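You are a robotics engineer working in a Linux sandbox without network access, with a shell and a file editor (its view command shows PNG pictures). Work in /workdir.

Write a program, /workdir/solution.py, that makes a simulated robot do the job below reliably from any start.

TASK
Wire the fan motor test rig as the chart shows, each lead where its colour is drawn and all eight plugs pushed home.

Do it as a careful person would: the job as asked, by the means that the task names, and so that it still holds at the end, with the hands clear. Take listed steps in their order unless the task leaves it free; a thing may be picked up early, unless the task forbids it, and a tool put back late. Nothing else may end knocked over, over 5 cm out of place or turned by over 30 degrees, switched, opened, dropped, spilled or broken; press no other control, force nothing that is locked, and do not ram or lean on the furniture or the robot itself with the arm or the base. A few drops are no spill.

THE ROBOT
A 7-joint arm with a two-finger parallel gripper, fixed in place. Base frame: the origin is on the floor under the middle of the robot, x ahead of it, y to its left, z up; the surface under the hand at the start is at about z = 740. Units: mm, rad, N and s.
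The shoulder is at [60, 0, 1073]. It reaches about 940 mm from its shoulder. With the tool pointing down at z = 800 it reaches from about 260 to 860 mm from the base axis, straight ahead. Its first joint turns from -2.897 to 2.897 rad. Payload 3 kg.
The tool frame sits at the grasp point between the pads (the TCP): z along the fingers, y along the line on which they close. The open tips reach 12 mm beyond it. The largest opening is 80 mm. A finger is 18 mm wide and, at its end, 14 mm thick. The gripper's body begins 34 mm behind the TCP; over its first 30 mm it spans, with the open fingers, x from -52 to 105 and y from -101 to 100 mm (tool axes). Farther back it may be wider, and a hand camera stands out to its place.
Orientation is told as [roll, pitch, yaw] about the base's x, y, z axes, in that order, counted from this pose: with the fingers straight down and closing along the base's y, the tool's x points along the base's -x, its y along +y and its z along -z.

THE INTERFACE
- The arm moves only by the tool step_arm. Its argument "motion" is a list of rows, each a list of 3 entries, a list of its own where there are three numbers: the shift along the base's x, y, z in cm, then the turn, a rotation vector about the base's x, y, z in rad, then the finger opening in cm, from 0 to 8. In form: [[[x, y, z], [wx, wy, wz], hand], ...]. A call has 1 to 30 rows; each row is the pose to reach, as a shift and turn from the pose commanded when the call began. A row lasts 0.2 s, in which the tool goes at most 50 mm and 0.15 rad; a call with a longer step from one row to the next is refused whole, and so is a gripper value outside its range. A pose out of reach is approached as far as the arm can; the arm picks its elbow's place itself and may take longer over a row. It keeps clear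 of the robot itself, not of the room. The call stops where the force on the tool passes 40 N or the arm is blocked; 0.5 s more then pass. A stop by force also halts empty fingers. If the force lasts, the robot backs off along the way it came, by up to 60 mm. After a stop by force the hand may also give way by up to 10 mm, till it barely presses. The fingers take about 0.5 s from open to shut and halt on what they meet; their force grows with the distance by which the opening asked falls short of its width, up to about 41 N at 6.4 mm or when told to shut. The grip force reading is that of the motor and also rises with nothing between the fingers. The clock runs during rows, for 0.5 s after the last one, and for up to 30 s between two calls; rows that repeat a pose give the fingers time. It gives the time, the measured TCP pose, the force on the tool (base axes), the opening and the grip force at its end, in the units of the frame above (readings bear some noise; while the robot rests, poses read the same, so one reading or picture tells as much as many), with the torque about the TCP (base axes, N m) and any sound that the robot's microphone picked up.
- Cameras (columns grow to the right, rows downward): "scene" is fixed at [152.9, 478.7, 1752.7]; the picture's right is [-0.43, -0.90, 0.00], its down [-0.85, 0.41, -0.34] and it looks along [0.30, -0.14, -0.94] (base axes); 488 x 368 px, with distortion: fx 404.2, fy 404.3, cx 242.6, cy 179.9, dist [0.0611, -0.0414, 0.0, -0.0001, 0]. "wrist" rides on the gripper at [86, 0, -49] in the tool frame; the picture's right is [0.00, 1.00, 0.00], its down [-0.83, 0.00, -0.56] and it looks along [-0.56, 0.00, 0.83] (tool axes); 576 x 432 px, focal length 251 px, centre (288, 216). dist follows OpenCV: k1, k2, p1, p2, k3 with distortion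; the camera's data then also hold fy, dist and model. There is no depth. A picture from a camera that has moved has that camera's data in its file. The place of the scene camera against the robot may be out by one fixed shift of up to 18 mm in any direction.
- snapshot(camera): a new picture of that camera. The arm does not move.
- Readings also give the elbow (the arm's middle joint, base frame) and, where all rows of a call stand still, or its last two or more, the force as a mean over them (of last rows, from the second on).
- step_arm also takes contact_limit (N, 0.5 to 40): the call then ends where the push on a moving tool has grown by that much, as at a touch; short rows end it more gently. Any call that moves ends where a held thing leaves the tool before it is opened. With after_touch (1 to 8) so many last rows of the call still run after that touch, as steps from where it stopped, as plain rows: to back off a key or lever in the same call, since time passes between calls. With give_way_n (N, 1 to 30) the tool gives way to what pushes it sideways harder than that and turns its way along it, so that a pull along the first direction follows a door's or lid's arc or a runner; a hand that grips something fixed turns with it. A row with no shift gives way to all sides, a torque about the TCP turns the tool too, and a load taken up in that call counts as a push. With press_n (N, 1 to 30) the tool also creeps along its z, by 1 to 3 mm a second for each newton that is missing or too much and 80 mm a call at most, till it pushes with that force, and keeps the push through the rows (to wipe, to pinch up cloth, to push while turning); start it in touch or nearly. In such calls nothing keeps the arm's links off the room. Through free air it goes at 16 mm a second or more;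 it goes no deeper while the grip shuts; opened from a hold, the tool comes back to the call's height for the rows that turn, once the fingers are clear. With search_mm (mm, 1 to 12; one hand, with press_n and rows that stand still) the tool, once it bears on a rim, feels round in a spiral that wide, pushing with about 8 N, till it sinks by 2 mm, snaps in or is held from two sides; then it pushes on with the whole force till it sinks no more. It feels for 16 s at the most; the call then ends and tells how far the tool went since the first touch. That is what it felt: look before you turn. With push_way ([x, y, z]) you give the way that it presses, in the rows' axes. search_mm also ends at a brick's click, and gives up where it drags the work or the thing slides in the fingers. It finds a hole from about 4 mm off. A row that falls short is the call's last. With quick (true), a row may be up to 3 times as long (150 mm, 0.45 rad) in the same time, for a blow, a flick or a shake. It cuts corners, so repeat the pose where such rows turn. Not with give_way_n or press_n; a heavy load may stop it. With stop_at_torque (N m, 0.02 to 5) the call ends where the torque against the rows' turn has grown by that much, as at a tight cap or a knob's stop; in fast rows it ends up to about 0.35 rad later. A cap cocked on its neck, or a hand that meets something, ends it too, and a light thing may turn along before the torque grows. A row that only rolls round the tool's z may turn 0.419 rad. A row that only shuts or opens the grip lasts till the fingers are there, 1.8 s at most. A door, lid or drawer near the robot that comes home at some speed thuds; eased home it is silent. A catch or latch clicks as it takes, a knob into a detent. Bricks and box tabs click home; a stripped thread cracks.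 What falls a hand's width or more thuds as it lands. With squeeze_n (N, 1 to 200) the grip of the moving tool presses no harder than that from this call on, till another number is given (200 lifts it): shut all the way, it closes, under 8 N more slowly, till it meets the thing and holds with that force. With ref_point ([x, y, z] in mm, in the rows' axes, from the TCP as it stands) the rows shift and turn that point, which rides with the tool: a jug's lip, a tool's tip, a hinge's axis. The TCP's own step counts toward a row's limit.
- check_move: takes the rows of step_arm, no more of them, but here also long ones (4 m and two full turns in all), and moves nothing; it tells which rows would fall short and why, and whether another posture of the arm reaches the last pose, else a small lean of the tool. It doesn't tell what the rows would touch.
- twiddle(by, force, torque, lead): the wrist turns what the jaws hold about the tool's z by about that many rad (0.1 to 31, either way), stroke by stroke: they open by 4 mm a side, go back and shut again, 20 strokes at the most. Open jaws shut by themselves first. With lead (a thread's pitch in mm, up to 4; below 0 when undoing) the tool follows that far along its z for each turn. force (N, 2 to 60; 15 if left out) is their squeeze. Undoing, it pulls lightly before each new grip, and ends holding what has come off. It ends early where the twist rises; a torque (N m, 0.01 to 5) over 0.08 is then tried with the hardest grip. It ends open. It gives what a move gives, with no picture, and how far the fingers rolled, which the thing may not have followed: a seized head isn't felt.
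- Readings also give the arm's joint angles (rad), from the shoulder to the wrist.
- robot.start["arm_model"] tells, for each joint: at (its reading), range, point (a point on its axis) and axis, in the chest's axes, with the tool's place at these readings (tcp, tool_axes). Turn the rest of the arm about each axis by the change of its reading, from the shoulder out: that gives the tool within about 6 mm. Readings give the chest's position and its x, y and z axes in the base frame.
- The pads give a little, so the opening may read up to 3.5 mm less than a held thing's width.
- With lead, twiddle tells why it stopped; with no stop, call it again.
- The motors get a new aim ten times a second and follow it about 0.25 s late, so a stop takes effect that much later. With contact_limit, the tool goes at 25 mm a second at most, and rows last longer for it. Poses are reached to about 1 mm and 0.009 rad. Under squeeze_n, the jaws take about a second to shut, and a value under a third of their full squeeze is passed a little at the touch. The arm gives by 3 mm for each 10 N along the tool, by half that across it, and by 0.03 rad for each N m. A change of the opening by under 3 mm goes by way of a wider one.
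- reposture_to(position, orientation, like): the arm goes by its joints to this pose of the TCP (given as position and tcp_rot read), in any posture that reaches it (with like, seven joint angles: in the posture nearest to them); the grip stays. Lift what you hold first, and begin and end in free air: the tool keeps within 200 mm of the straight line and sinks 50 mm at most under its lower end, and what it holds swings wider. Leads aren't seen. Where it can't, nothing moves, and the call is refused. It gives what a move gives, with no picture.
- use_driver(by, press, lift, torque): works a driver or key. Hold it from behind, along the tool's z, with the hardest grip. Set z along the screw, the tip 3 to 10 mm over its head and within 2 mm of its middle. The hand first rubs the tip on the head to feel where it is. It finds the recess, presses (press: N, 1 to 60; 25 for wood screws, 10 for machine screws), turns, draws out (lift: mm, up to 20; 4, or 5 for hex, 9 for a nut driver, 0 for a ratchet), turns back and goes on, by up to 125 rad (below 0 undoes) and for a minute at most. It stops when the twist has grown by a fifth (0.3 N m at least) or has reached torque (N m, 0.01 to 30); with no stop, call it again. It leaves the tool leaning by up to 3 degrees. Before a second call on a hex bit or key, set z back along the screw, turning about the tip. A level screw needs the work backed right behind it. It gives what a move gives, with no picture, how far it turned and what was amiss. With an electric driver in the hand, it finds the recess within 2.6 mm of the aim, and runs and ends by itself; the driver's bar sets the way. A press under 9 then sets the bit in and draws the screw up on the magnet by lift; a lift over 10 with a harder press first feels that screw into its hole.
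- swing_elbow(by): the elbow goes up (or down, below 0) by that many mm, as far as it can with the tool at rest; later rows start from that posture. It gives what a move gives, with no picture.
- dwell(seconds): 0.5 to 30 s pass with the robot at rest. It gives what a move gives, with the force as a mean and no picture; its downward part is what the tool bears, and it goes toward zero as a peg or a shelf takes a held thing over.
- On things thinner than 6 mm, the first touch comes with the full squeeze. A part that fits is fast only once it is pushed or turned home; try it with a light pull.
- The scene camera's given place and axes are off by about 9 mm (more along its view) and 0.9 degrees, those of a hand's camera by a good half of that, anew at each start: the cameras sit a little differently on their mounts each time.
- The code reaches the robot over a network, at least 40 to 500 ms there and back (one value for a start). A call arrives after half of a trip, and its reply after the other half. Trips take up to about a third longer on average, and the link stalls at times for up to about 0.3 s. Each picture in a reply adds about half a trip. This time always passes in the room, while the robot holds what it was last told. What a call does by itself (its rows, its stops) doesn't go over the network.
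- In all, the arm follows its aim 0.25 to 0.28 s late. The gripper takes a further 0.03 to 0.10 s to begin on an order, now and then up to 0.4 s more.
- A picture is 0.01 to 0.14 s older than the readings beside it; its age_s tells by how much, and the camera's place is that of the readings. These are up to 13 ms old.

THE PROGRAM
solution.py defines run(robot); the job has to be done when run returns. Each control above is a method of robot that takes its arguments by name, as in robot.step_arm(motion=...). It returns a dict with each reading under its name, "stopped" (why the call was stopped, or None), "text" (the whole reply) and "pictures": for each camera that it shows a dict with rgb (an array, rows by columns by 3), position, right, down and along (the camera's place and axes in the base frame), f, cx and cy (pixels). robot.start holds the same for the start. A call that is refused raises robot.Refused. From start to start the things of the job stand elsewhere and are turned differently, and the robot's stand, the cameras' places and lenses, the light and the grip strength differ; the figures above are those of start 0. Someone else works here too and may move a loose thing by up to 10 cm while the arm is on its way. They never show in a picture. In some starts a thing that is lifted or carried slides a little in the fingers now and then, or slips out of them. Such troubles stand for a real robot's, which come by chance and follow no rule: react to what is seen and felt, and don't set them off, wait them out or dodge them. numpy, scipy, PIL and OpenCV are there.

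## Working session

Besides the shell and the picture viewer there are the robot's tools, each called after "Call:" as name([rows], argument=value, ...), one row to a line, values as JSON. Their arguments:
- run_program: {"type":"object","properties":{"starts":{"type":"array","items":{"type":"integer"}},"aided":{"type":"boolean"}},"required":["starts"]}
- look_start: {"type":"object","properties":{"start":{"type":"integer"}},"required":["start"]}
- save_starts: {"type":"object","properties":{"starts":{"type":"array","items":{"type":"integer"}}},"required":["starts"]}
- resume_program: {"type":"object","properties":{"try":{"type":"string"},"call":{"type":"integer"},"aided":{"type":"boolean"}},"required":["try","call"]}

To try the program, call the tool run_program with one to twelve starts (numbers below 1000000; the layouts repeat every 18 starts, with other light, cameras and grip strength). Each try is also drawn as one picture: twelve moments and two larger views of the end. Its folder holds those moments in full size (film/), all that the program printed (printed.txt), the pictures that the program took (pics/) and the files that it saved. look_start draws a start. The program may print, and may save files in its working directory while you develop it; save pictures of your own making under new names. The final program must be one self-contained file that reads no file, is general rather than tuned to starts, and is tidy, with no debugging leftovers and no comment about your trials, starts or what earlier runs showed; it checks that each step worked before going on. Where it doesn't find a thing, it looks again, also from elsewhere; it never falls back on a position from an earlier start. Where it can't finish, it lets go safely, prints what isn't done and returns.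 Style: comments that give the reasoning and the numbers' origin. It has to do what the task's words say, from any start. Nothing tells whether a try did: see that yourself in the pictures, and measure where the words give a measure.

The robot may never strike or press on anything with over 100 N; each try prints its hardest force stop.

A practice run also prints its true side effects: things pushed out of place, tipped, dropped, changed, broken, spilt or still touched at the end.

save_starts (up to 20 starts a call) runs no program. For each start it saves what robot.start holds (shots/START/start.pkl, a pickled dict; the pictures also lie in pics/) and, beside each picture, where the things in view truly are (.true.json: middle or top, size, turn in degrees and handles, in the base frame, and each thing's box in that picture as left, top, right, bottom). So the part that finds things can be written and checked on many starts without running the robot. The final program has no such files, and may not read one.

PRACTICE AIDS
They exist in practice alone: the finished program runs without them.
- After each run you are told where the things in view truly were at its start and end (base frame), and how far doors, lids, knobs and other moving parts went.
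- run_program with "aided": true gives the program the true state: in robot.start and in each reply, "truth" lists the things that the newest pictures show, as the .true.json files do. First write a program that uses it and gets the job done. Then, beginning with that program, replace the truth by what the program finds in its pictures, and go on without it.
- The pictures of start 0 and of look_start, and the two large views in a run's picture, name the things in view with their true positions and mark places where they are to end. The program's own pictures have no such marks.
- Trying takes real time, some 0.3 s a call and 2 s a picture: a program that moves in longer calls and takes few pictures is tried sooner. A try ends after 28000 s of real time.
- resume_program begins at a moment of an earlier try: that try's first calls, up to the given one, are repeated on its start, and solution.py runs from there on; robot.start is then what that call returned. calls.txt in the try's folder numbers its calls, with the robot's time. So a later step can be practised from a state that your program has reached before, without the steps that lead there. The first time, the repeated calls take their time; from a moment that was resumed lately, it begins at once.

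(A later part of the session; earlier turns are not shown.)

```bash
cd /workdir; cat src/h_plan.py
```

```text
PLUG_OPENING, CABLE_OPENING = 28.0, 16.0   # some 6 mm of play on either side
SOCKETS = MARKS[:len(SOCKET_Y)]
PIN = np.array([1.0, 0.0, 0.0])
PIN_DOWN = np.array([[0.0, 1.0, 0.0], [0.0, 0.0, -1.0], [-1.0, 0.0, 0.0]])


def make_hold(down, slant, place, lift):
    """The tool's pose in the frame of a plug that it holds by two sides.

    The fingers point to the face "down", at the angle "slant" to the pin (above 0 with the
    camera on the pin's side). The TCP is "place" along the plug and "lift" off its axis."""
    x, z = np.sin(slant) * PIN - np.cos(slant) * down, np.cos(slant) * PIN + np.sin(slant) * down
    return place * PIN - lift * down * np.copysign(1, slant), np.column_stack([x, np.cross(z, x), z])


def slant_of(hold):
    return np.arctan2(hold[1][0, 0], hold[1][0, 2])


def underside(hold):
    """The side of a held plug that faces the table when the hand lays it down."""
    return unit(np.cross(PIN, hold[1][:, 1])) * np.copysign(1, slant_of(hold))


def slanted(hold, thickness=2 * HALF[2]):
    """The hold that serves both on the table and over a socket, on the same two sides.

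    At 48 degrees the hand's back clears the table and, with the pin down, its camera clears
    the rail. The lowest corner of a finger is then 15 mm under the TCP, 1 mm over the table."""
    return make_hold(underside(hold), np.radians(48), -10.5, 16.0 - thickness / 2)


def make_holds():
    """All holds worth trying, as arrays of place, axes, cost and kind (face and slant)."""
    pad, holds = lattice(np.arange(-8.5, 9), [0], np.arange(-8.5, 12)), []
    kinds = product(range(4), np.radians([0, 15, 30, 42, 48, 55, 70, 90, 110, -70, -90, -110]))
    for (kind, (face, slant)), place, lift in product(enumerate(kinds), (-14, -12, -10, -8.5, -5, -2),
                                                      (0, 3, 5, 6.2, 7.5, 8.8, 10.2)):
        p, R = make_hold(turn(face * np.pi / 2 * PIN)[:, 2], slant, place, lift)
        covered = posed(pad, p, R)
        area = (np.abs(covered) < HALF).all(1).sum()
        to_sleeve = np.hypot(covered[:, 0] - SLEEVE_X, covered[:, 2]).min() if face % 2 == 0 else np.inf
        if area >= 90 and to_sleeve > 5.5:
            holds.append((p, R, ramp(area, 220, 60) + 0.2 * ramp(to_sleeve, 8, 5), kind))
    return [np.array(column) for column in zip(*holds)]


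HOLD_P, HOLD_R, HOLD_COST, HOLD_KIND = make_holds()


def carried(centres, frames, hold):
    """The tool's poses that put a plug, held thus, at these poses."""
    return centres + (frames @ hold[0][..., None])[..., 0], frames @ hold[1]


def cheapest(steps):
    return min((step for step in steps if step and step.cost < np.inf), key=lambda step: step.cost, default=None)


def charged(step, charge, **more):
    return step and SimpleNamespace(**{**vars(step), "cost": step.cost + charge, **more})


class Planner:
    """Rates grasps and places in the scene as last seen. A cost of 1 is a fair risk."""

    def __init__(self, arm, scene, wiring, failures):
        self.arm, self.scene, self.wiring, self.failures = arm, scene, wiring, failures
        self.firm, self.soft = scene.firm(), scene.soft()

    def free_sockets(self, colour):
        return [socket for socket in self.wiring[colour] if socket not in self.scene.seated]

    def heading(self, p, R):
        return self.arm.angles(p, R)[0]

    def pose_cost(self, p, R, opening, firm):
        """Infinite where the hand would hit something or can't reach."""
        fingers, body = firm.clearance(p, R, opening)
        strain = self.arm.strain(p, R)
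        pressed = -self.soft.above(posed(BODY, p, R)).min(-1)
        cost = strain + 0.3 * ramp(body, 15, 4) + 0.5 * ramp(pressed, 0, 30)
        return np.where((fingers > 0.8) & (body > 4) & (strain < 1), cost, np.inf)

    def failed_here(self, p, R):
        """A charge for each earlier failure with much the same pose."""
        return sum(ramp(np.linalg.norm(p - q, axis=-1), 40, 10) * (0.3 + ramp((R * S).sum((-1, -2)), 2.6, 2.95))
                   for q, S in self.failures)

    # ----- steps that take hold of a plug

    def grasps(self, plug, firm):
        """The best grasp of each kind. A plug that is rolled may end up held by two edges."""
        level = (np.arctan2(plug.R[2, 2], plug.R[2, 1]) + np.pi / 4) % (np.pi / 2) - np.pi / 4
        rolls = [-0.42, -0.21, 0, 0.21, 0.42] if abs(plug.axis[2]) > 0.7 else np.unique([0, level / 2, level])
        hold, roll = lattice(np.arange(len(HOLD_P)), rolls).T
        hold = hold.astype(int)
        p, R = carried(plug.centre, plug.R @ turn(np.outer(roll, PIN)), (HOLD_P[hold], HOLD_R[hold]))
        fit = (R[:, 2, 2] < -0.6) & (np.abs(R[:, 2, 1]) < 0.35)
        fit[fit] = firm.above(posed(finger_points(PLUG_OPENING)[::4], p[fit], R[fit])).min(-1) > 0
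        if not fit.any():
            return []
        p, R, hold, roll = p[fit], R[fit], hold[fit], roll[fit]
        cables = sum(self.soft.brushed(posed(finger_points(opening), p, R)) for opening in (0, PLUG_OPENING))
        cost = (HOLD_COST[hold] + 0.7 * ramp(np.abs(roll), 0, 0.5) + 4 * cables + self.failed_here(p, R)
                + self.pose_cost(p, R, PLUG_OPENING, firm) + 3 * ramp(self.arm.bent_back(p, R), 0.3, 0.9)
                + 0.5 * ramp(plug.quality, 0.55, 0.45))
        order = np.argsort(cost)
        return [SimpleNamespace(cost=cost[k], grip=cost[k], colour=plug.colour, plug=plug, at=plug.centre,
                                p=p[k], R=R[k], hold=(HOLD_P[hold[k]], HOLD_R[hold[k]]))
                for k in order[np.unique(HOLD_KIND[hold[order]], return_index=True)[1]] if cost[k] < np.inf]

    def seats(self, hold, socket, firm):
        """Poses of the tool with the plug home in this socket, the best first."""
        frames = turn(np.outer(np.radians(np.arange(0, 360, 10)), UP)) @ PIN_DOWN
        p, R = carried(SOCKETS[socket] + HALF[0] * UP, frames, hold)
        # The cable should leave towards the front, and not across a socket that is still free.
        ways = frames[:, :, 1]
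        cost = (self.pose_cost(p, R, PLUG_OPENING, firm) + 0.5 * (1 + ways[:, 0])
                + 0.4 * np.abs(self.heading(p, R)) + 0.5 * self.arm.bent_back(p, R))
        for other in set(range(len(SOCKETS))) - {socket, *self.scene.seated}:
            apart = SOCKETS[other] - SOCKETS[socket]
            cost += (np.linalg.norm(apart) < 60) * ramp(ways @ unit(apart) + 0.5 * ways[:, 0], 0.3, 1.0)
        return [SimpleNamespace(cost=cost[k], p=p[k], R=R[k], frame=frames[k])
                for k in np.argsort(cost) if cost[k] < np.inf]

    def socket_for(self, end):
        """The socket for a loose end: of two, the one on its side, or the one that isn't covered."""
        def cost(socket):
            # A taut lead would drag its other plug over the rail.
            return (2 * ramp(np.linalg.norm(end.other - SOCKETS[socket]), 0.75 * LEAD_LENGTH, LEAD_LENGTH)
                    + 0.5 * ((end.at[1] > end.other[1]) != (socket == min(self.wiring[end.colour])))
                    + self.scene.covered(socket, but=end.colour))
        return min(self.free_sockets(end.colour), key=cost)

    def plug_steps(self, end):
        """What can be done by each grasp of an end's plug."""
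        plug, socket, steps = end.plug, self.socket_for(end), []
        firm = self.scene.firm(but=plug)
        for grasp in self.grasps(plug, firm):
            slant = slant_of(grasp.hold)
            if slant < 0:
                # With the camera on the tail's side, the plug can only be turned round.
                steps.append(charged(grasp, 2.5, kind="turn_round", end=end, socket=socket))
                continue
            direct = slant < np.radians(56)
            for seat in self.seats(grasp.hold if direct else slanted(grasp.hold), socket, firm)[:1]:
                twist = abs(self.heading(grasp.p, grasp.R) - self.heading(seat.p, seat.R))
                charge = (0.5 * seat.cost + 0.15 * twist + (0 if direct else 0.3 + max(underside(grasp.hold)[1], 0))
                          + ramp(plug.sure, 0.7, 0.2) + self.scene.covered(socket, but=plug.colour))
                steps.append(charged(grasp, charge, kind="connect", end=end, socket=socket, direct=direct))
        return steps

    def spot_cost(self, spots, end):
        """How fit places on the open table are for the plug at this end."""
        cost = np.abs(spots[:, 1] - 0.7 * SOCKET_Y[self.socket_for(end)] - 0.3 * end.at[1]) / 250
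        for plug in self.scene.loose:
            if plug is not end.plug:
                cost += 2 * ramp(np.linalg.norm(spots - plug.centre, axis=1), 110, 45)
        for name, points in self.scene.clouds.items():
            if name != end.colour and len(points):
                cost += 1.3 * ramp(cKDTree(points[:, :2]).query(spots[:, :2])[0], 45, 12)
        taut = ramp(np.linalg.norm(spots - end.other, axis=1), 0.7 * LEAD_LENGTH, 0.9 * LEAD_LENGTH)
        return cost + taut * (10 if len(self.free_sockets(end.colour)) == 1 else 1)

    def berths(self, step, thickness):
        """Places to lay the held plug, pin towards the robot, where the slanted hand gets at it."""
        x, y, way = lattice([-185, -200, -215], np.arange(-360, 381, 20), np.radians(np.arange(-75, 76, 25))).T
        down, spots = underside(step.hold), np.column_stack([x, y, np.full(len(x), thickness / 2)])
        flat = turn(np.outer(way, UP)) @ np.array([-PIN, np.cross(down, PIN), -down])
        then = carried(spots, flat, slanted(step.hold, thickness))
        # From a hold that is more upright than that, the plug is put down pin first.
        dip = max(np.radians(48) - abs(slant_of(step.hold)), 0)
        frames = flat @ turn(dip * np.cross(PIN, down))
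        lowest = (PLUG_POINTS @ frames[0][2]).min()
        p, R = carried(spots + (max(-lowest, thickness / 2) - thickness / 2) * UP, frames, step.hold)
        cost = (self.spot_cost(spots, step.end) + 0.6 * ramp(-x, 190, 230) + self.failed_here(*then)
                + 0.15 * (np.abs(way) + np.abs(self.heading(p, R) - self.heading(self.arm.p, self.arm.R)))
                + self.pose_cost(p + 4 * UP, R, PLUG_OPENING, self.firm)
                + self.pose_cost(*then, PLUG_OPENING, self.firm))
        return [SimpleNamespace(cost=cost[k], p=p[k], R=R[k], then=(then[0][k], then[1][k]))
                for k in np.argsort(cost) if cost[k] < np.inf]

    # ----- steps that take hold of a cable

    def loose_ends(self, colour):
        """Each loose end of a lead: where it is last seen, how much cable may be hidden
        beyond that, where the other end is, and its plug if that has been made out."""
        plugs = [plug for plug in self.scene.all_plugs() if plug.colour == colour and plug.known]
        cable = Cable(self.scene.clouds[colour], plugs)
        if not plugs and not len(cable.beads):
            return []
        outlets = [plug.outlet for plug in plugs] or [cable.one_end()]
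        along, (point, way), length = cable.trace(*outlets)
        if len(plugs) == 2:
            length += np.linalg.norm(point - outlets[1][0])
            hidden = 0
        else:
            outlets.append((point, -way))
            hidden = np.clip((LEAD_LENGTH - length) * (1 if plugs else 0.6), 15, 170)
        ends = []
        for k, plug in enumerate((plugs + [None, None])[:2]):
            if plug not in self.scene.seated.values() and (plug or length):
                ends.append(SimpleNamespace(colour=colour, cable=cable, plug=plug, at=outlets[k][0],
                                            other=outlets[1 - k][0], hidden=0 if plug else hidden,
                                            along=np.abs(along - k * length)))
        return ends

    def fetch(self, end, near=None):
        """The best way to lift an end out by its cable and lay it on the open table."""
        cable, hang = end.cable, end.along + end.hidden
        usable = (hang > 22) & (hang < LEAD_LENGTH - 90) & (cable.girth < 3.2)
        if near is not None:
            usable &= np.linalg.norm(cable.beads - near, axis=1) < 45
        if not usable.any():
            return None
        bead, turned, pitch = lattice(np.flatnonzero(usable), np.radians([-25, 0, 25, 155, 180, 205]),
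                                      np.radians([0, 25])).T
        bead = bead.astype(int)
        at, way, hang = cable.beads[bead], cable.ways[bead], hang[bead]
        at[:, 2] = np.maximum(at[:, 2], ground(at) + 2)
        R = (turn(np.outer(np.arctan2(way[:, 1], way[:, 0]) + turned, UP))
             @ turn(np.outer(pitch, [0, 1, 0])) @ TOOL_DOWN)
        # The cable should lie 10 mm above the fingertips, as far as what is under them allows.
        p = at - 2 * R[:, :, 2]
        fingers, body = self.firm.clearance(p, R, CABLE_OPENING)
        rise = np.maximum(np.maximum(0.9 - fingers, 4.1 - body), 0)
        p = p + rise[:, None] * UP
        strangers = self.scene.soft([colour for colour in COLOURS if colour != end.colour])
        cost = (0.8 * ramp(rise, 5, 9) + np.where(rise > 10.5, np.inf, 0) + np.abs(hang - 60) / 120
                + np.abs(np.sin(turned)) + 0.7 * pitch + ramp(cable.girth[bead], 2.2, 3.2) + way[:, 2] ** 2
                + 2 * cable.crowded(end.along)[bead] + 8 * strangers.brushed(posed(finger_points(0), p, R))
                + 3 * self.soft.brushed(posed(finger_points(CABLE_OPENING + 2), p, R))
                + self.pose_cost(p, R, CABLE_OPENING, self.firm) + self.failed_here(p, R))
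        k = np.argmin(cost)
        step = SimpleNamespace(cost=cost[k], kind="fetch", colour=end.colour, end=end, at=at[k], p=p[k], R=R[k],
                               hang=hang[k])
        # The plug lands first, midway between the rail and the table's edge; the hand then
        # comes down on a slant, towards the other end.
        x, y, side = lattice([-175], np.arange(-340, 341, 20), [-1, 1]).T
        spots = np.column_stack([x, y, np.zeros(len(x))])
        rests = spots + np.outer(side, [0, 0.8 * step.hang, 0])
        cost = self.spot_cost(spots, end) + 0.6 * (side * (end.other[1] - y) < 0) + 5 * ramp(np.abs(rests[:, 1]), 330, 370)
        step.spot, step.rest = spots[np.argmin(cost)], rests[np.argmin(cost)]
        return step

    # ----- choosing

    def step_for(self, end, near=None):
        """The best step for one loose end."""
        step = cheapest(self.plug_steps(end)) if end.plug else None
        if not step or step.cost > 2.6:
            step = cheapest([step, charged(self.fetch(end, near), 2.6)])
        # The lead on top goes first, or it would be dragged along. A plug that stands on its pin
        # falls as soon as a lead near it is moved, and one at the table's edge may go over.
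        standing = step and step.kind == "connect" and end.plug.axis[2] < -0.9
        return charged(step, 1.0 * self.scene.buried(end.colour, end.cable.beads[end.along < 280])
                       - 1.0 * bool(standing) - 1.0 * ramp(end.at[0], -225, -265))

    def choose(self, like=None):
        """The next step; or, after a closer look, the best one for the same end."""
        steps = []
        for colour in [like.colour] if like else COLOURS:
            ends = self.loose_ends(colour) if self.free_sockets(colour) else []
            if like:
                ends = sorted(ends, key=lambda end: np.linalg.norm(end.at - like.end.at))[:1]
            steps += [self.step_for(end, like and like.at) for end in ends]
        return cheapest(steps)
```

```bash
cd /workdir; cat src/f_arm.py src/g_room.py
```

```text
# From the arm's model: the shoulder, the sixth joint's place behind the TCP and beside
# the tool's axis, the two long links, and the fifth axis' angle to the forearm.
SHOULDER = np.array([60.0, 0.0, 1073.0])
WRIST_BACK, WRIST_ASIDE = 207.0, 88.0
UPPER_ARM, FOREARM, FOREARM_KINK = 326.6, 392.8, 0.21
# The last joint's range is centred this far to the left of the way the arm points.
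MID_HEADING, HEADING_RANGE = np.pi / 4, 2.86


class Arm:
    """Moves the tool and takes pictures; all poses are in the rig's frame."""

    def __init__(self, robot):
        self.robot, self.reply = robot, robot.start
        self.opening, self.mount = 80.0, np.zeros(6)
        self.use(Rig(0, 0, 0, 0))

    def use(self, rig):
        self.rig, self.bias = rig, np.zeros(3)
        self.shoulder = (SHOULDER - rig.t) @ rig.R
        self.p, self.R = self.measured()

    def measured(self):
        R = Rotation.from_euler("xyz", self.reply["tcp_rot"]).as_matrix() @ TOOL_DOWN
        return (np.array(self.reply["position"]) - self.rig.t) @ self.rig.R + self.bias, self.rig.R.T @ R

    def mid_heading(self, p):
        out = p - self.shoulder
        return np.arctan2(out[..., 1], out[..., 0]) + MID_HEADING

    def angles(self, p, R):
        """Heading and tilt vector of poses; the heading is the one that the wrist can take."""
        lean = np.cross(-UP, R[..., 2])
        tilt = unit(lean) * np.arctan2(np.linalg.norm(lean, axis=-1), -R[..., 2, 2])[..., None]
        side = Rotation.from_rotvec(-tilt).apply(np.array(R[..., 1]))
        middle = self.mid_heading(p)
        off = (np.arctan2(-side[..., 0], side[..., 1]) - middle + np.pi) % (2 * np.pi) - np.pi
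        return middle + off, tilt, off

    def upright(self, p, R, at):
        """Axes that point straight down at another place, turned as little as the wrist allows."""
        heading, _, _ = self.angles(p, R)
        middle = self.mid_heading(at)
        return tool_axes(np.clip(heading, middle - HEADING_RANGE + 0.6, middle + HEADING_RANGE - 0.6))

    def strain(self, p, R):
        """0 for poses that are well within reach, over 1 for those beyond it."""
        to_wrist = p - WRIST_BACK * R[..., 2] - self.shoulder
        along = (to_wrist * R[..., 2]).sum(-1)
        across = np.sqrt(np.maximum((to_wrist ** 2).sum(-1) - along ** 2, 0))
        stretch = (np.hypot(along, across - WRIST_ASIDE) - UPPER_ARM - FOREARM + 45) / 40
        twist = (np.abs(self.angles(p, R)[2]) - HEADING_RANGE + 0.7) / 0.55
        return np.maximum(np.maximum(stretch, twist), 0)

    def bent_back(self, p, R):
        """0 where the wrist is straight or bent down, 1 at its stop (0.58 rad back), elbow up."""
        out = (p - self.shoulder) * [1, 1, 0]
        lean = np.arctan2((unit(out) * R[..., 2]).sum(-1), -R[..., 2, 2])
        wrist = (np.linalg.norm(out, axis=-1) + 1j * (p[..., 2] - self.shoulder[2])
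                 + np.exp(1j * lean) * (1j * WRIST_BACK - WRIST_ASIDE))
        span = np.abs(wrist)
        fold = np.arccos(np.clip((FOREARM ** 2 + span ** 2 - UPPER_ARM ** 2) / (2 * FOREARM * span), -1, 1))
        return np.maximum(lean + fold + FOREARM_KINK - np.angle(wrist) - np.pi / 2, 0) / 0.58

    @property
    def wound(self):
        """Whether the elbow or the forearm has turned far aside, which brings joints near their ends."""
        joints = self.reply["joint angles"]
        return abs(joints[2]) > 0.8 or abs(joints[4]) > 1.3

    def steps(self, poses, length, angle, start=None):
        """Poses along straight lines through the given ones, at most so far apart."""
        out, (p0, R0) = [], start or (self.p, self.R)
        for p1, R1 in poses:
            (h0, t0, _), (h1, t1, _) = self.angles(p0, R0), self.angles(p1, R1)
            swing = np.hypot(h1 - h0, 1.1 * np.linalg.norm(t1 - t0)) * (1 + 0.15 * np.linalg.norm(t1 - t0))
            count = max(1, int(np.ceil(max(np.linalg.norm(p1 - p0) / length, swing / angle))))
            out += [(p0 + s * (p1 - p0), turn(t0 + s * (t1 - t0)) @ tool_axes(h0 + s * (h1 - h0)))
                    for s in np.arange(1, count + 1) / count]
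            p0, R0 = p1, R1
        return out

    def rows(self, poses):
        return [[(self.rig.R @ (p - self.p) / 10).tolist(), (self.rig.R @ turn_of(R @ self.R.T)).tolist(),
                 self.opening / 10] for p, R in poses]

    def can(self, poses):
        """Whether the arm, from where it is, gets through all these poses."""
        return "would fall short" not in self.robot.check_move(motion=self.rows(self.steps(poses, 400, 0.9)[:30]))

    def go(self, *poses, step=45.0, rest=0, **options):
        """Move through the poses, by step mm a row at most. False if the move ended early."""
        todo = self.steps(poses or [(self.p, self.R)], step, 0.14)
        todo += todo[-1:] * rest
        while todo:
            # 20 rows turn by less than half a turn, so that their vectors are unambiguous.
            count = 20 if np.linalg.norm(turn_of(todo[:20][-1][1] @ self.R.T)) > 1.0 else 30
            part, todo = todo[:count], todo[count:]
            self.reply = self.robot.step_arm(motion=self.rows(part), **options)
            p, R = self.measured()
            if (self.reply["stopped"] or np.linalg.norm(p - part[-1][0]) > 9
                    or np.linalg.norm(turn_of(R @ part[-1][1].T)) > 0.07):
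                self.p, self.R = p, R
                return False
            self.p, self.R = part[-1]
        return True

    def shift(self, by, **options):
        return self.go((self.p + by, self.R), **options)

    def grip(self, opening):
        """Set the fingers' opening and give the width that they come to."""
        self.opening = opening
        # A stop by force halts the fingers too.
        self.go(rest=3) or self.go(rest=3)
        return self.width

    @property
    def width(self):
        return self.reply["grip_width"]

    def press(self, force, search=None):
        """Push straight down with this force, feeling round for a hole if asked."""
        options = {"search_mm": search} if search else {}
        self.reply = self.robot.step_arm(motion=self.rows([(self.p, self.R)] * 10), press_n=force,
                                         push_way=[0, 0, -1], **options)
        self.p, self.R = self.measured()

    def picture(self):
        """A placed view from the hand; it also corrects where the tool is taken to be."""
        view = View(self.robot.snapshot(camera="wrist")["pictures"]["wrist"]).place(self.mount, self.rig)
        self.bias = self.bias + view.tool_p - self.measured()[0]
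        self.p, self.R = view.tool_p, view.tool_R
        return view

    def unwind(self, p):
        """Come to p, pointing down, with the elbow up and the wrist in mid range."""
        target = self.rig.to_base(p)
        bearing = float(np.arctan2(target[1] - SHOULDER[1], target[0] - SHOULDER[0]))
        try:
            self.reply = self.robot.reposture_to(position=target.tolist(), orientation=[0.0, 0.0, bearing],
                                                 like=[bearing, 0.2, 0.0, 2.2, 0.0, 0.75, 0.8])
        except self.robot.Refused:
            return False
        self.p, self.R = self.measured()
        return True
def lattice(*axes):
    return np.stack(np.meshgrid(*axes, indexing="ij"), -1).reshape(-1, len(axes))


def finger_points(opening):
    """Points on both fingers, in the tool's frame."""
    xs = np.linspace(-9, 9, 5)
    one = np.vstack([lattice(xs, np.linspace(0, 14, 4), [12, 5, -2, -9]), lattice(xs[::2], [10, 20], [-19]),
                     lattice(xs[::2], [12, 25], [-28])]) + [0, opening / 2, 0]
    return np.vstack([one, one * [1, -1, 1]])


def body_points():
    """Points on the gripper's body, its camera and the wrist, in the tool's frame.

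    The spans are the task's; the corners were found by touching the table at a slant."""
    ys, ring = np.linspace(-101, 101, 21), np.linspace(0, 2 * np.pi, 24, endpoint=False)
    section = [(x, -34) for x in np.linspace(-32, 32, 7)]
    section += [(-43, -40), (-53, -46), (-53, -65), (-53, -90), (32, -50), (32, -70), (32, -90)]
    camera = [(70, -48), (80, -42), (93, -46), (100, -52), (105, -59), (98, -72), (70, -75), (50, -90)]
    return np.array([(x, y, z) for x, z in section for y in ys]
                    + [(x, y, z) for x, z in camera for y in (-15, -5, 5, 15)]
                    + [(60 * np.cos(a), 60 * np.sin(a), z) for a in ring for z in (-110, -140, -180, -230, -290)])


BODY = body_points()
PLUG_POINTS = np.vstack([lattice(np.linspace(-17, 17, 18), np.linspace(-7, 7, 8), [-7, 7]),
                         lattice(np.linspace(-17, 17, 18), [-7, 7], np.linspace(-7, 7, 8)),
                         lattice([-17, 17], np.linspace(-7, 7, 8), np.linspace(-7, 7, 8)),
                         lattice(np.linspace(17, 35, 10), [-1, 1], [-1, 1]),
                         lattice([SLEEVE_X - 2, SLEEVE_X + 2], np.linspace(7, 16, 6), [-2, 2])])


def posed(points, p, R):
    """Points of the tool's frame, at one pose or at many."""
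    return points @ np.swapaxes(R, -1, -2) + p[..., None, :]


class Relief:
    """A map of how high things stand. The hand comes down and goes up straight, so it
    is free wherever all its points are above this map."""

    LOW, SIZE = np.array([-440.0, -600.0]), (420, 620)

    def __init__(self, points=np.zeros((0, 3)), floor=None):
        self.map = np.zeros(self.SIZE, "f4") if floor is None else floor.map.copy()
        np.maximum.at(self.map, self.cells(points), points[:, 2])
        self.wide = cv2.dilate(self.map, np.ones((7, 7), "u1"))
        self.near = cv2.dilate(self.map, cv2.getStructuringElement(cv2.MORPH_CROSS, (3, 3)))

    def cells(self, points):
        index = np.clip(np.round((points[..., :2] - self.LOW) / CELL), 0, np.array(self.SIZE) - 1).astype(int)
        return index[..., 0], index[..., 1]

    def above(self, points, wide=False):
        """How far points are above it, allowing 2 mm to the sides, or 6 if wide."""
        return points[..., 2] - (self.wide if wide else self.near)[self.cells(points)]

    def brushed(self, points):
        """The share of the points that are in or under something."""
        cells = self.cells(points)
        return (ramp(self.map[cells] - points[..., 2], -1.5, 1.5) * (self.map[cells] > 0)).mean(-1)

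    def clearance(self, p, R, opening):
        """The room under the fingers and under the rest of the hand."""
        return (self.above(posed(finger_points(opening), p, R)).min(-1),
                self.above(posed(BODY, p, R), wide=True).min(-1))


def fixed_relief():
    """The rig, with a berth round what may not be touched: switch, motor, chart and wall."""
    points = lattice(*(low + CELL * np.arange(n) for low, n in zip(Relief.LOW, Relief.SIZE)), [0.0])
    x, y = points[:, 0], points[:, 1]
    points[:, 2] = np.max([ground(points),
                           85 * (np.hypot(x - 70, y - 233) < 22),
                           100 * (np.hypot(x - 69, y + 76) < 34), 125 * (np.hypot(x - 69, y + 76) < 14),
                           # The chart leans back from just behind the boxes, wherever it stands.
                           np.clip(2.5 * (x - 100), 0, 330) * (np.abs(y) < 340),
                           1000 * ((y < TABLE_Y[0] + 2) | (x > TABLE_X[1] - 5))], 0)
    return Relief(points)


FIXED = fixed_relief()


class Scene:
    """What has been seen of the leads."""

    def __init__(self):
        self.clouds = {colour: np.zeros((0, 3)) for colour in COLOURS}
        self.loose, self.seated = [], {}

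    def update(self, views, low, high):
        """Replace what is known between two corners with what these views show there."""
        def within(points, rim=0):
            return ((points[..., :2] >= np.add(low[:2], rim)) & (points[..., :2] < np.add(high[:2], -rim))).all(-1)

        for colour, points in carve(views, low, high).items():
            self.clouds[colour] = np.vstack([self.clouds[colour][~within(self.clouds[colour])], points])
            for plug in self.seated.values():
                points = points[~plug.holds(points, 8.0)]
            # A plug that the border cuts is better known from before.
            found = [plug for plug in find_plugs(colour, points, views) if within(plug.centre, 12)]
            found += [plug for plug in self.plugs(colour) if not within(plug.centre, 12)
                      and not any(np.linalg.norm(plug.centre - other.centre) < 15 for other in found)]
            left = 2 - sum(plug.colour == colour for plug in self.seated.values())
            self.loose = [plug for plug in self.loose if plug.colour != colour] + found[:left]

    def plugs(self, colour):
        return [plug for plug in self.loose if plug.colour == colour]

    def all_plugs(self):
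        return [*self.loose, *self.seated.values()]

    def covered(self, socket, but=None):
        """Whether a cable lies where a plug in this socket would stand."""
        off = np.vstack([points for colour, points in self.clouds.items() if colour != but]) - MARKS[socket]
        return ((np.hypot(off[:, 0], off[:, 1]) < HALF[1]) & (off[:, 2] > 0) & (off[:, 2] < 40)).sum() > 4

    def buried(self, colour, beads):
        """Whether another loose lead lies across this one at any of these beads."""
        done = [plug.colour for plug in self.seated.values()]
        others = [points for name, points in self.clouds.items() if name != colour and done.count(name) < 2]
        return (Relief(np.vstack([np.zeros((0, 3)), *others])).above(beads) < -3).sum() > 1

    def firm(self, but=None):
        """The relief of the rig and of the plugs that have been made out well."""
        plugs = [plug for plug in self.all_plugs() if plug is not but and plug.known]
        return Relief(np.vstack([np.zeros((0, 3))] + [plug.at(*PLUG_POINTS.T) for plug in plugs]), FIXED)

    def soft(self, colours=COLOURS):
        """The relief of the cables, without the excess that carving leaves round plugs."""
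        points = np.vstack([self.clouds[colour] for colour in colours])
        for plug in self.all_plugs():
            if plug.known:
                points = points[~plug.holds(points, 3.0) & ~plug.holds(points - 7 * UP, 1.0)]
        return Relief(points)
```

```bash
cd /workdir; cat src/z_debug.py; cat lg.py; cat dev.py; cat t16.py t20.py
```

```text
import time as _time, pickle as _pickle, traceback as _tb
np.set_printoptions(precision=1, suppress=True, linewidth=200)
_T0=_time.time(); _LOG=[]; _J=[None]; _N=[0]; _TRUTH={}; _OUT=open('log.txt','w'); _RT={}
_BGR=dict(red=(40,40,255),yellow=(0,210,230),blue=(255,110,30),black=(0,0,0))
def _say(*a):
    j=_J[0]; print('[%d %.0fs]'%(_N[0],j.arm.reply.get('time',0) if j else 0),*a,file=_OUT,flush=True)
class _Robot:
    def __init__(s,r): s._r=r; s.start=r.start; s.Refused=r.Refused
    def __getattr__(s,n):
        f=getattr(s._r,n)
        def g(**k):
            t=_time.time(); r=f(**k); _N[0]+=1; e=_RT.setdefault(n,[0,0]); e[0]+=1; e[1]+=_time.time()-t
            if r.get('truth'): _TRUTH['t']=r['truth']
            if n=='step_arm' and (r['stopped'] or 'heard' in r['text']) and 'press_n' not in k:
                _say('   stop:','CONTACT' if 'changed by as much' in (r['stopped'] or '') else (r['stopped'] or '')[:70],r.get('heard',''),'F',r['force'],'w',r['grip_width'])
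            if n=='check_move' and 'would fall short' in r: _say('   check:',r['text'][:300].replace('\n',' '))
            return r
        return g
def _desc(s):
    if not s: return '-'
    arm=_J[0].arm
    h,t,_=arm.angles(s.p,s.R); o='%s %s c%.1f at%s h%d t%d'%(s.kind,s.colour,s.cost,np.round(s.at).astype(int),np.degrees(h),np.degrees(np.linalg.norm(t)))
    if s.kind!='fetch': o+=' a%d q%.2f s%.1f'%(round(np.degrees(slant_of(s.hold))),s.plug.quality,s.plug.sure)
    if s.kind=='connect': o+=' sock%d'%s.socket
    if s.kind=='fetch': o+=' hang%d(hid%d) end%s pz%.1f spot%s'%(s.hang,s.end.hidden,np.round(s.end.at).astype(int),s.p[2],s.spot[:2])
    return o
def _true(colour):
    rig=_J[0].arm.rig
    return [((np.array(o['centre'])-[*rig.t[:2],740])@rig.R,o['tilt']) for o in _TRUTH.get('t',[]) if o['name'].startswith(colour) and 'plug' in o['name']]
def _err(plug):
    T=_true(plug.colour)
    if not T: return ''
    c,t=min(T,key=lambda x:np.linalg.norm(x[0]-plug.at(9,4.5,0)))
    return 'err%s dt%d'%(plug.at(9,4.5,0)-c,np.degrees(np.arccos(-plug.axis[2]))-t)
def _draw(j,step=None):
    im=np.full((460,950,3),235,'u1'); f=lambda p:tuple(int(x) for x in (475-p[1],155-p[0]))
    for n,b in SOLIDS.items():
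        a=np.array(b).T; cv2.rectangle(im,f(a[0]),f(a[1]),(150,190,150),1)
    for y in SOCKET_Y: cv2.circle(im,f([0,y]),3,(150,190,150),1)
    for c,P in j.scene.clouds.items():
        P=P[np.argsort(P[:,2])]; k=np.minimum(P[:,2:]/130,.7); col=np.array(_BGR[c])*(1-k)+k*np.array((255,255,255) if c!='black' else (255,0,255))
        u,v=np.clip(475-P[:,1],0,948).astype(int),np.clip(155-P[:,0],0,458).astype(int)
        for a in (0,1):
            for b in (0,1): im[v+a,u+b]=col
    for p in j.scene.all_plugs():
        col=(0,160,0) if p.known else (160,160,160)
        cv2.line(im,f(p.at(-17,0,0)),f(p.tip),col,2); cv2.line(im,f(p.at(6,0,0)),f(p.at(6,16,0)),col,2)
    if step:
        for sgn in (-1,1): cv2.line(im,f(step.p+step.R@[-9,sgn*12,5]),f(step.p+step.R@[9,sgn*12,5]),(255,0,255),3)
        to=step.spot if step.kind=='fetch' else SOCKETS[step.socket]
        cv2.arrowedLine(im,f(step.p),f(to),(255,0,255),1,tipLength=0.05)
        if step.kind=='fetch': cv2.line(im,f(to),f(step.rest),(255,0,255),1)
    cv2.putText(im,'%d %s'%(_N[0],step.kind if step else ''),(10,25),0,.8,(0,0,0),2)
    cv2.imwrite('plan%04d.png'%_N[0],im)
def _wrap(cls,name,before=None,after=None):
    f=getattr(cls,name)
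    def g(s,*a,**k):
        if before: before(s,*a,**k)
        r=f(s,*a,**k)
        if after: after(s,r,*a,**k)
        return r
    setattr(cls,name,g)
_SUM=[]
def _state(j):
    return dict(rig=j.arm.rig.pose,mount=j.arm.mount,clouds={c:P.astype('i2') for c,P in j.scene.clouds.items()},failures=list(j.failures),wiring=j.wiring,
      loose=[(p.colour,p.centre,p.R,p.quality,p.sure) for p in j.scene.loose],seated={k:(p.colour,p.centre,p.R,p.quality,p.sure) for k,p in j.scene.seated.items()})
def _b(s,step):
    _say('STEP',_desc(step),_err(step.plug) if step.kind!='fetch' else ''); _draw(s,step); _LOG.append(('state',_N[0],_state(s))); _SUM.append('%s%s'%(step.kind[0].upper(),step.colour[:3]))
def _a(s,r,step):
    _say('  ->',r,'q',np.array(s.arm.reply['joint angles'])); _SUM[-1]+='' if r else '!%d'%_N[0]
for _n in ('fetch','turn_round','connect'): _wrap(Job,_n,_b,_a)
_wrap(Planner,'choose',None,lambda s,r,like=None:_say('rough' if like is None else 'fine ',_desc(r)) if like is None or r is None or np.linalg.norm(r.at-like.at)>55 else None)
_wrap(Job,'take',None,lambda s,r,step,*a:_say('  take',r,'w',s.arm.width,'off',s.arm.measured()[0]-step.p))
_wrap(Job,'unwind',lambda s:_say('  unwind',s.arm.p,np.array(s.arm.reply['joint angles'])))
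_wrap(Job,'set_down',lambda s,*a:_say('  set_down',s.arm.p,'w',s.arm.width))
_wrap(Job,'sees',None,lambda s,r,*a:None if r else _say('  not seen'))
def _held(s,step):
    R=s.arm.R@step.hold[1].T; p=Plug(step.colour,s.arm.p-R@step.hold[0],R); T=_true(p.colour)
    if not T: return ''
    rig=s.arm.rig; o=min([o for o in _TRUTH['t'] if o['name'].startswith(p.colour) and 'plug' in o['name']],key=lambda o:np.linalg.norm((np.array(o['centre'])-[*rig.t[:2],740])@rig.R-p.centre))
    return 'terr%s dt%d'%((p.at(9,4.5,0)-(np.array(o['centre'])-[*rig.t[:2],740])@rig.R)@R,np.degrees(np.arccos(-p.axis[2]))-o['tilt'])
_ck=Job.check_hold
def _h(s,step):
    h0=step.hold[0].copy(); r=_ck(s,step)
    _say('  held',r,'w',s.arm.width,'slid %.1f'%(step.hold[0]-h0)[0],_held(s,step))
    _LOG.append(('held',_N[0],step.colour,step.hold,s.arm.width)); return r
Job.check_hold=_h
_wrap(Job,'insert',None,lambda s,r,step:_say('  insert',r))
_wrap(Job,'regrasp',None,lambda s,r,step:_say('  regrasp',r,'w',s.arm.width))
_wrap(Job,'lay_plug',None,lambda s,r,step:_say('  laid',r and (np.round(r.p),'c%.1f'%r.cost,'dz%.1f'%(s.arm.p-r.p)[2],'h%d'%np.degrees(s.arm.angles(r.p,r.R)[0]))))
_wrap(Job,'carry_to',None,lambda s,r,places,f:_say('  carry_to FAILED',len(places)) if not r else _say('  seat h%d c%.1f'%(np.degrees(s.arm.angles(r.p,r.R)[0]),r.cost)) if hasattr(r,'frame') else None)
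_wrap(Arm,'press',None,lambda s,r,*a,**k:_say('  pressed',s.p,s.reply['force'],s.reply.get('heard'),s.reply.get('the tool went since the first touch'),(s.reply['stopped'] or '')[17:50]))
def _g(s,r,*poses,**k):
    if not r and not s.reply['stopped']: _say('   short',s.p,'wanted',poses[-1][0] if poses else None,np.array(s.reply['joint angles']))
_wrap(Arm,'go',None,_g)
_wrap(Arm,'picture',None,lambda s,r:_LOG.append(('pic',_N[0],s.width)))
_wrap(Scene,'update',None,lambda s,r,views,low,high:_LOG.append(('update',_N[0],len(views),low,high,_TRUTH.get('t'))))
_init=Job.__init__
def _i(s,robot): _init(s,robot); _J[0]=s
Job.__init__=_i
_CAP=[99,99]
_pl=Job.look_closely
def _lc(s,p):
    if len(_SUM)>=_CAP[0] or sum('!' in x for x in _SUM)>=_CAP[1]: raise Stuck('cap')
    return _pl(s,p)
Job.look_closely=_lc
_run=run
def run(robot):
    try: _run(_Robot(robot))
    except Exception: print(_tb.format_exc()[-900:])
    j=_J[0]; _draw(j); _LOG.append(('state',_N[0],_state(j))); _pickle.dump(_LOG,open('log.pkl','wb'))
    _say(_RT,_time.process_time())
    print('seated',len(j.scene.seated),' '.join(_SUM),'| calls',_N[0],'sim %d real %d'%(j.arm.reply['time'],_time.time()-_T0))
import sys,glob,re
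# lg.py RUN [starts] [f]: compact steps; f = failed only
run=sys.argv[1]; only=[a for a in sys.argv[2:] if a.isdigit()]; F='f' in sys.argv[2:]; K=[a for a in sys.argv[2:] if a in('fetch','connect')]
lo=[int(a[1:]) for a in sys.argv[2:] if a[0]=='>' or a[0]=='n']; lo=lo[0] if lo else 0
for d in sorted(glob.glob(f'runs/{run}_*')):
    st=d.split('start')[1]
    if only and st not in only: continue
    T=open(d+'/log.txt').read()
    for m in re.finditer(r'\[(\d+) \d+s\] STEP (.*?)  -> (\w+)',T,re.S):
        n,b,res=m.groups()
        if F and res=='True' or K and not b.startswith(K[0]) or int(n)<lo: continue
        L=[re.sub(r'^\[(\d+) \d+s\]\s*','',l) for l in b.split('\n')[:-1]]
        o=[]
        for l in L:
            l=re.sub(r'\s+',' ',l).replace('[ ','[').replace(' ]',']').replace('None','').replace('True','T').replace('False','F!')
            l=re.sub(r'stop: CONTACT F (\[.*?\]).*',lambda k:'X%s'%[round(float(x)) for x in k.group(1)[1:-1].split(',')],l)
            l=re.sub(r'pressed \[.*? (\S+)\] \[.*?\]',r'P z\1',l).replace('it sank and bears again, or is h','sank').replace('array','')
            l=re.sub(r'take T w (\S+) off.*',r'w\1',l); l=re.sub(r'laid \(\((.*?)\), .*?dz(\S+)\', \'(h\S+)\'\)',r'laid\1 dz\2 \3',l)
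            l=re.sub(r'(-?\d+\.\d)\d*',r'\1',l); l=re.sub(r'\.(?=[ \]])','',l); l=re.sub(r'regrasp T.*','',l); l=l.replace('insert T','IN')
            if l.strip(): o.append(l[:100])
        print(st,n,'OK' if res=='True' else 'FAIL','|','; '.join(o).replace(', ',','))
import glob,pickle,json,time,sys,os
for _f in sorted(glob.glob('/workdir/src/[a-y]_*.py')): exec(compile(open(_f).read(),_f,'exec'))
from mont import mont
np.set_printoptions(precision=2,suppress=True,linewidth=200)
def load(l):
    d=pickle.load(open(f'/workdir/cache/{l}.pkl','rb')); rig=Rig(*d['rig'])
    V=[View(p).place(d['mount'],rig) for p in d['pics']]
    for v,t in zip(V,d['tags']): v.tag=t
    return V,rig,d
BGR=dict(red=(40,40,255),yellow=(0,210,230),blue=(255,110,30),black=(0,0,0))
def plan_img(cloud,s=1.0):
    im=np.full((int(460*s),int(950*s),3),235,'u1')
    f=lambda p:np.stack([(475-p[...,1])*s,(155-p[...,0])*s],-1)
    for n,b in SOLIDS.items():
        a=f(np.array(b).T).astype(int); cv2.rectangle(im,tuple(a[0]),tuple(a[1]),(150,190,150),1)
    for y in SOCKET_Y: cv2.circle(im,tuple(f(np.array([0,y])).astype(int)),3,(150,190,150),1)
    A=[(p,c) for c,P in cloud.items() for p in P]; A.sort(key=lambda x:x[0][2])
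    for p,c in A:
        q=f(p).astype(int); k=min(p[2]/130,.7); col=tuple(float(x) for x in np.array(BGR[c])*(1-k)+k*np.array((255,255,255) if c!='black' else (255,0,255)))
        cv2.rectangle(im,tuple(q-int(s*.9)),tuple(q+int(s*.9)),col,-1)
    return im,f
class Replay:
    def __init__(s,d):
        s.d=d if '/' in d else glob.glob(f'/workdir/runs/{d.split("_")[0]}_start{d.split("_")[1]}')[0]
        s.L=pickle.load(open(s.d+'/log.pkl','rb'))
        F=sorted((f for f in glob.glob(s.d+'/pics/*_wrist.png') if '/000_' not in f),key=lambda f:int(os.path.basename(f).split('_')[0]))
        P=[x for x in s.L if x[0]=='pic']; s.files={x[1]:f for x,f in zip(P,F)}; s.width={x[1]:x[2] for x in P}
        s.states={x[1]:x[2] for x in s.L if x[0]=='state'}; st=s.states[max(s.states)]
        s.rig,s.mount=Rig(*st['rig']),st['mount']; s.updates={x[1]:x[2:] for x in s.L if x[0]=='update'}
    def raw(s,n):
        j=json.load(open(s.files[n][:-3]+'json')); j['rgb']=cv2.imread(s.files[n])[...,::-1]; return View(j)
    def view(s,n): return read_colours(s.raw(n).place(s.mount,s.rig),s.width[n])
    def last(s,n,k): return [m for m in s.files if m<=n][-k:]
    def group(s,n):
        n=max(m for m in s.updates if m<=n); k,low,high,T=s.updates[n]; return [s.view(m) for m in s.last(n,k)],low,high
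    def scene(s,n):
        st=s.states[max(m for m in s.states if m<=n)]; sc=Scene(); sc.clouds={c:P.astype(float) for c,P in st['clouds'].items()}
        def mk(p): q=Plug(*p[:4]); q.sure=p[4]; return q
        sc.loose=[mk(p) for p in st['loose']]; sc.seated={k:mk(p) for k,p in st['seated'].items()}
        class F: start=dict(tcp_rot=[0,0,0],position=[200,400,1000])
        arm=Arm(F); arm.use(s.rig)
        return Planner(arm,sc,st['wiring'],st['failures'])
    def bgr(s,n): return cv2.imread(s.files[n])
def draw_plug(im,v,p,col=(0,255,0),k=1):
    for q in v.project(outline(p,v.t)[0]): cv2.circle(im,tuple(((q+.5)*k).astype(int)),1,col,-1)
    for a,b in ((p.at(17,0,0),p.tip),(p.at(6,7,0),p.at(6,16,0))): cv2.line(im,*[tuple(((v.project(x)+.5)*k).astype(int)) for x in (a,b)],col,1)
from dev import *
R=Replay(sys.argv[1]); ims=[]
for n in map(int,sys.argv[2].split(',')):
    v=R.view(n); im=R.bgr(n)
    for q in v.project(MARKS): cv2.circle(im,tuple(np.round(q).astype(int)),1,(0,255,0),-1)
    cv2.putText(im,str(n),(5,20),0,.7,(255,0,255),2); ims.append(im)
    if len(sys.argv)>3:
        vo=np.full(im.shape,128,'u1')
        for k,c in enumerate(COLOURS): a=np.clip(v.votes[...,k:k+1],0,1); vo=(vo*(1-a)+a*np.array(BGR[c])).astype('u1')
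        vo[v.hand]=(200,150,200); ims.append(vo)
mont(ims,'v/a.png',2 if len(ims)<=4 else 3 if len(sys.argv)==3 else 4,1 if len(ims)<=6 else .8)
from dev import *
# t20 RUN n1,n2.. : for each step start n, plan picture + two of the close pictures before it
R=Replay(sys.argv[1]); ims=[]
for n in map(int,sys.argv[2].split(',')):
    m=max(k for k in R.states if k<=n)
    ims.append(cv2.resize(cv2.imread(R.d+'/plan%04d.png'%m),(576,279)))
    ims[-1]=cv2.copyMakeBorder(ims[-1],0,153,0,0,cv2.BORDER_CONSTANT)
    for k in R.last(m,3)[::2]:
        im=R.bgr(k); cv2.putText(im,str(k),(5,20),0,.7,(255,0,255),2); ims.append(im)
mont(ims,'v/a.png',3,.9)
```

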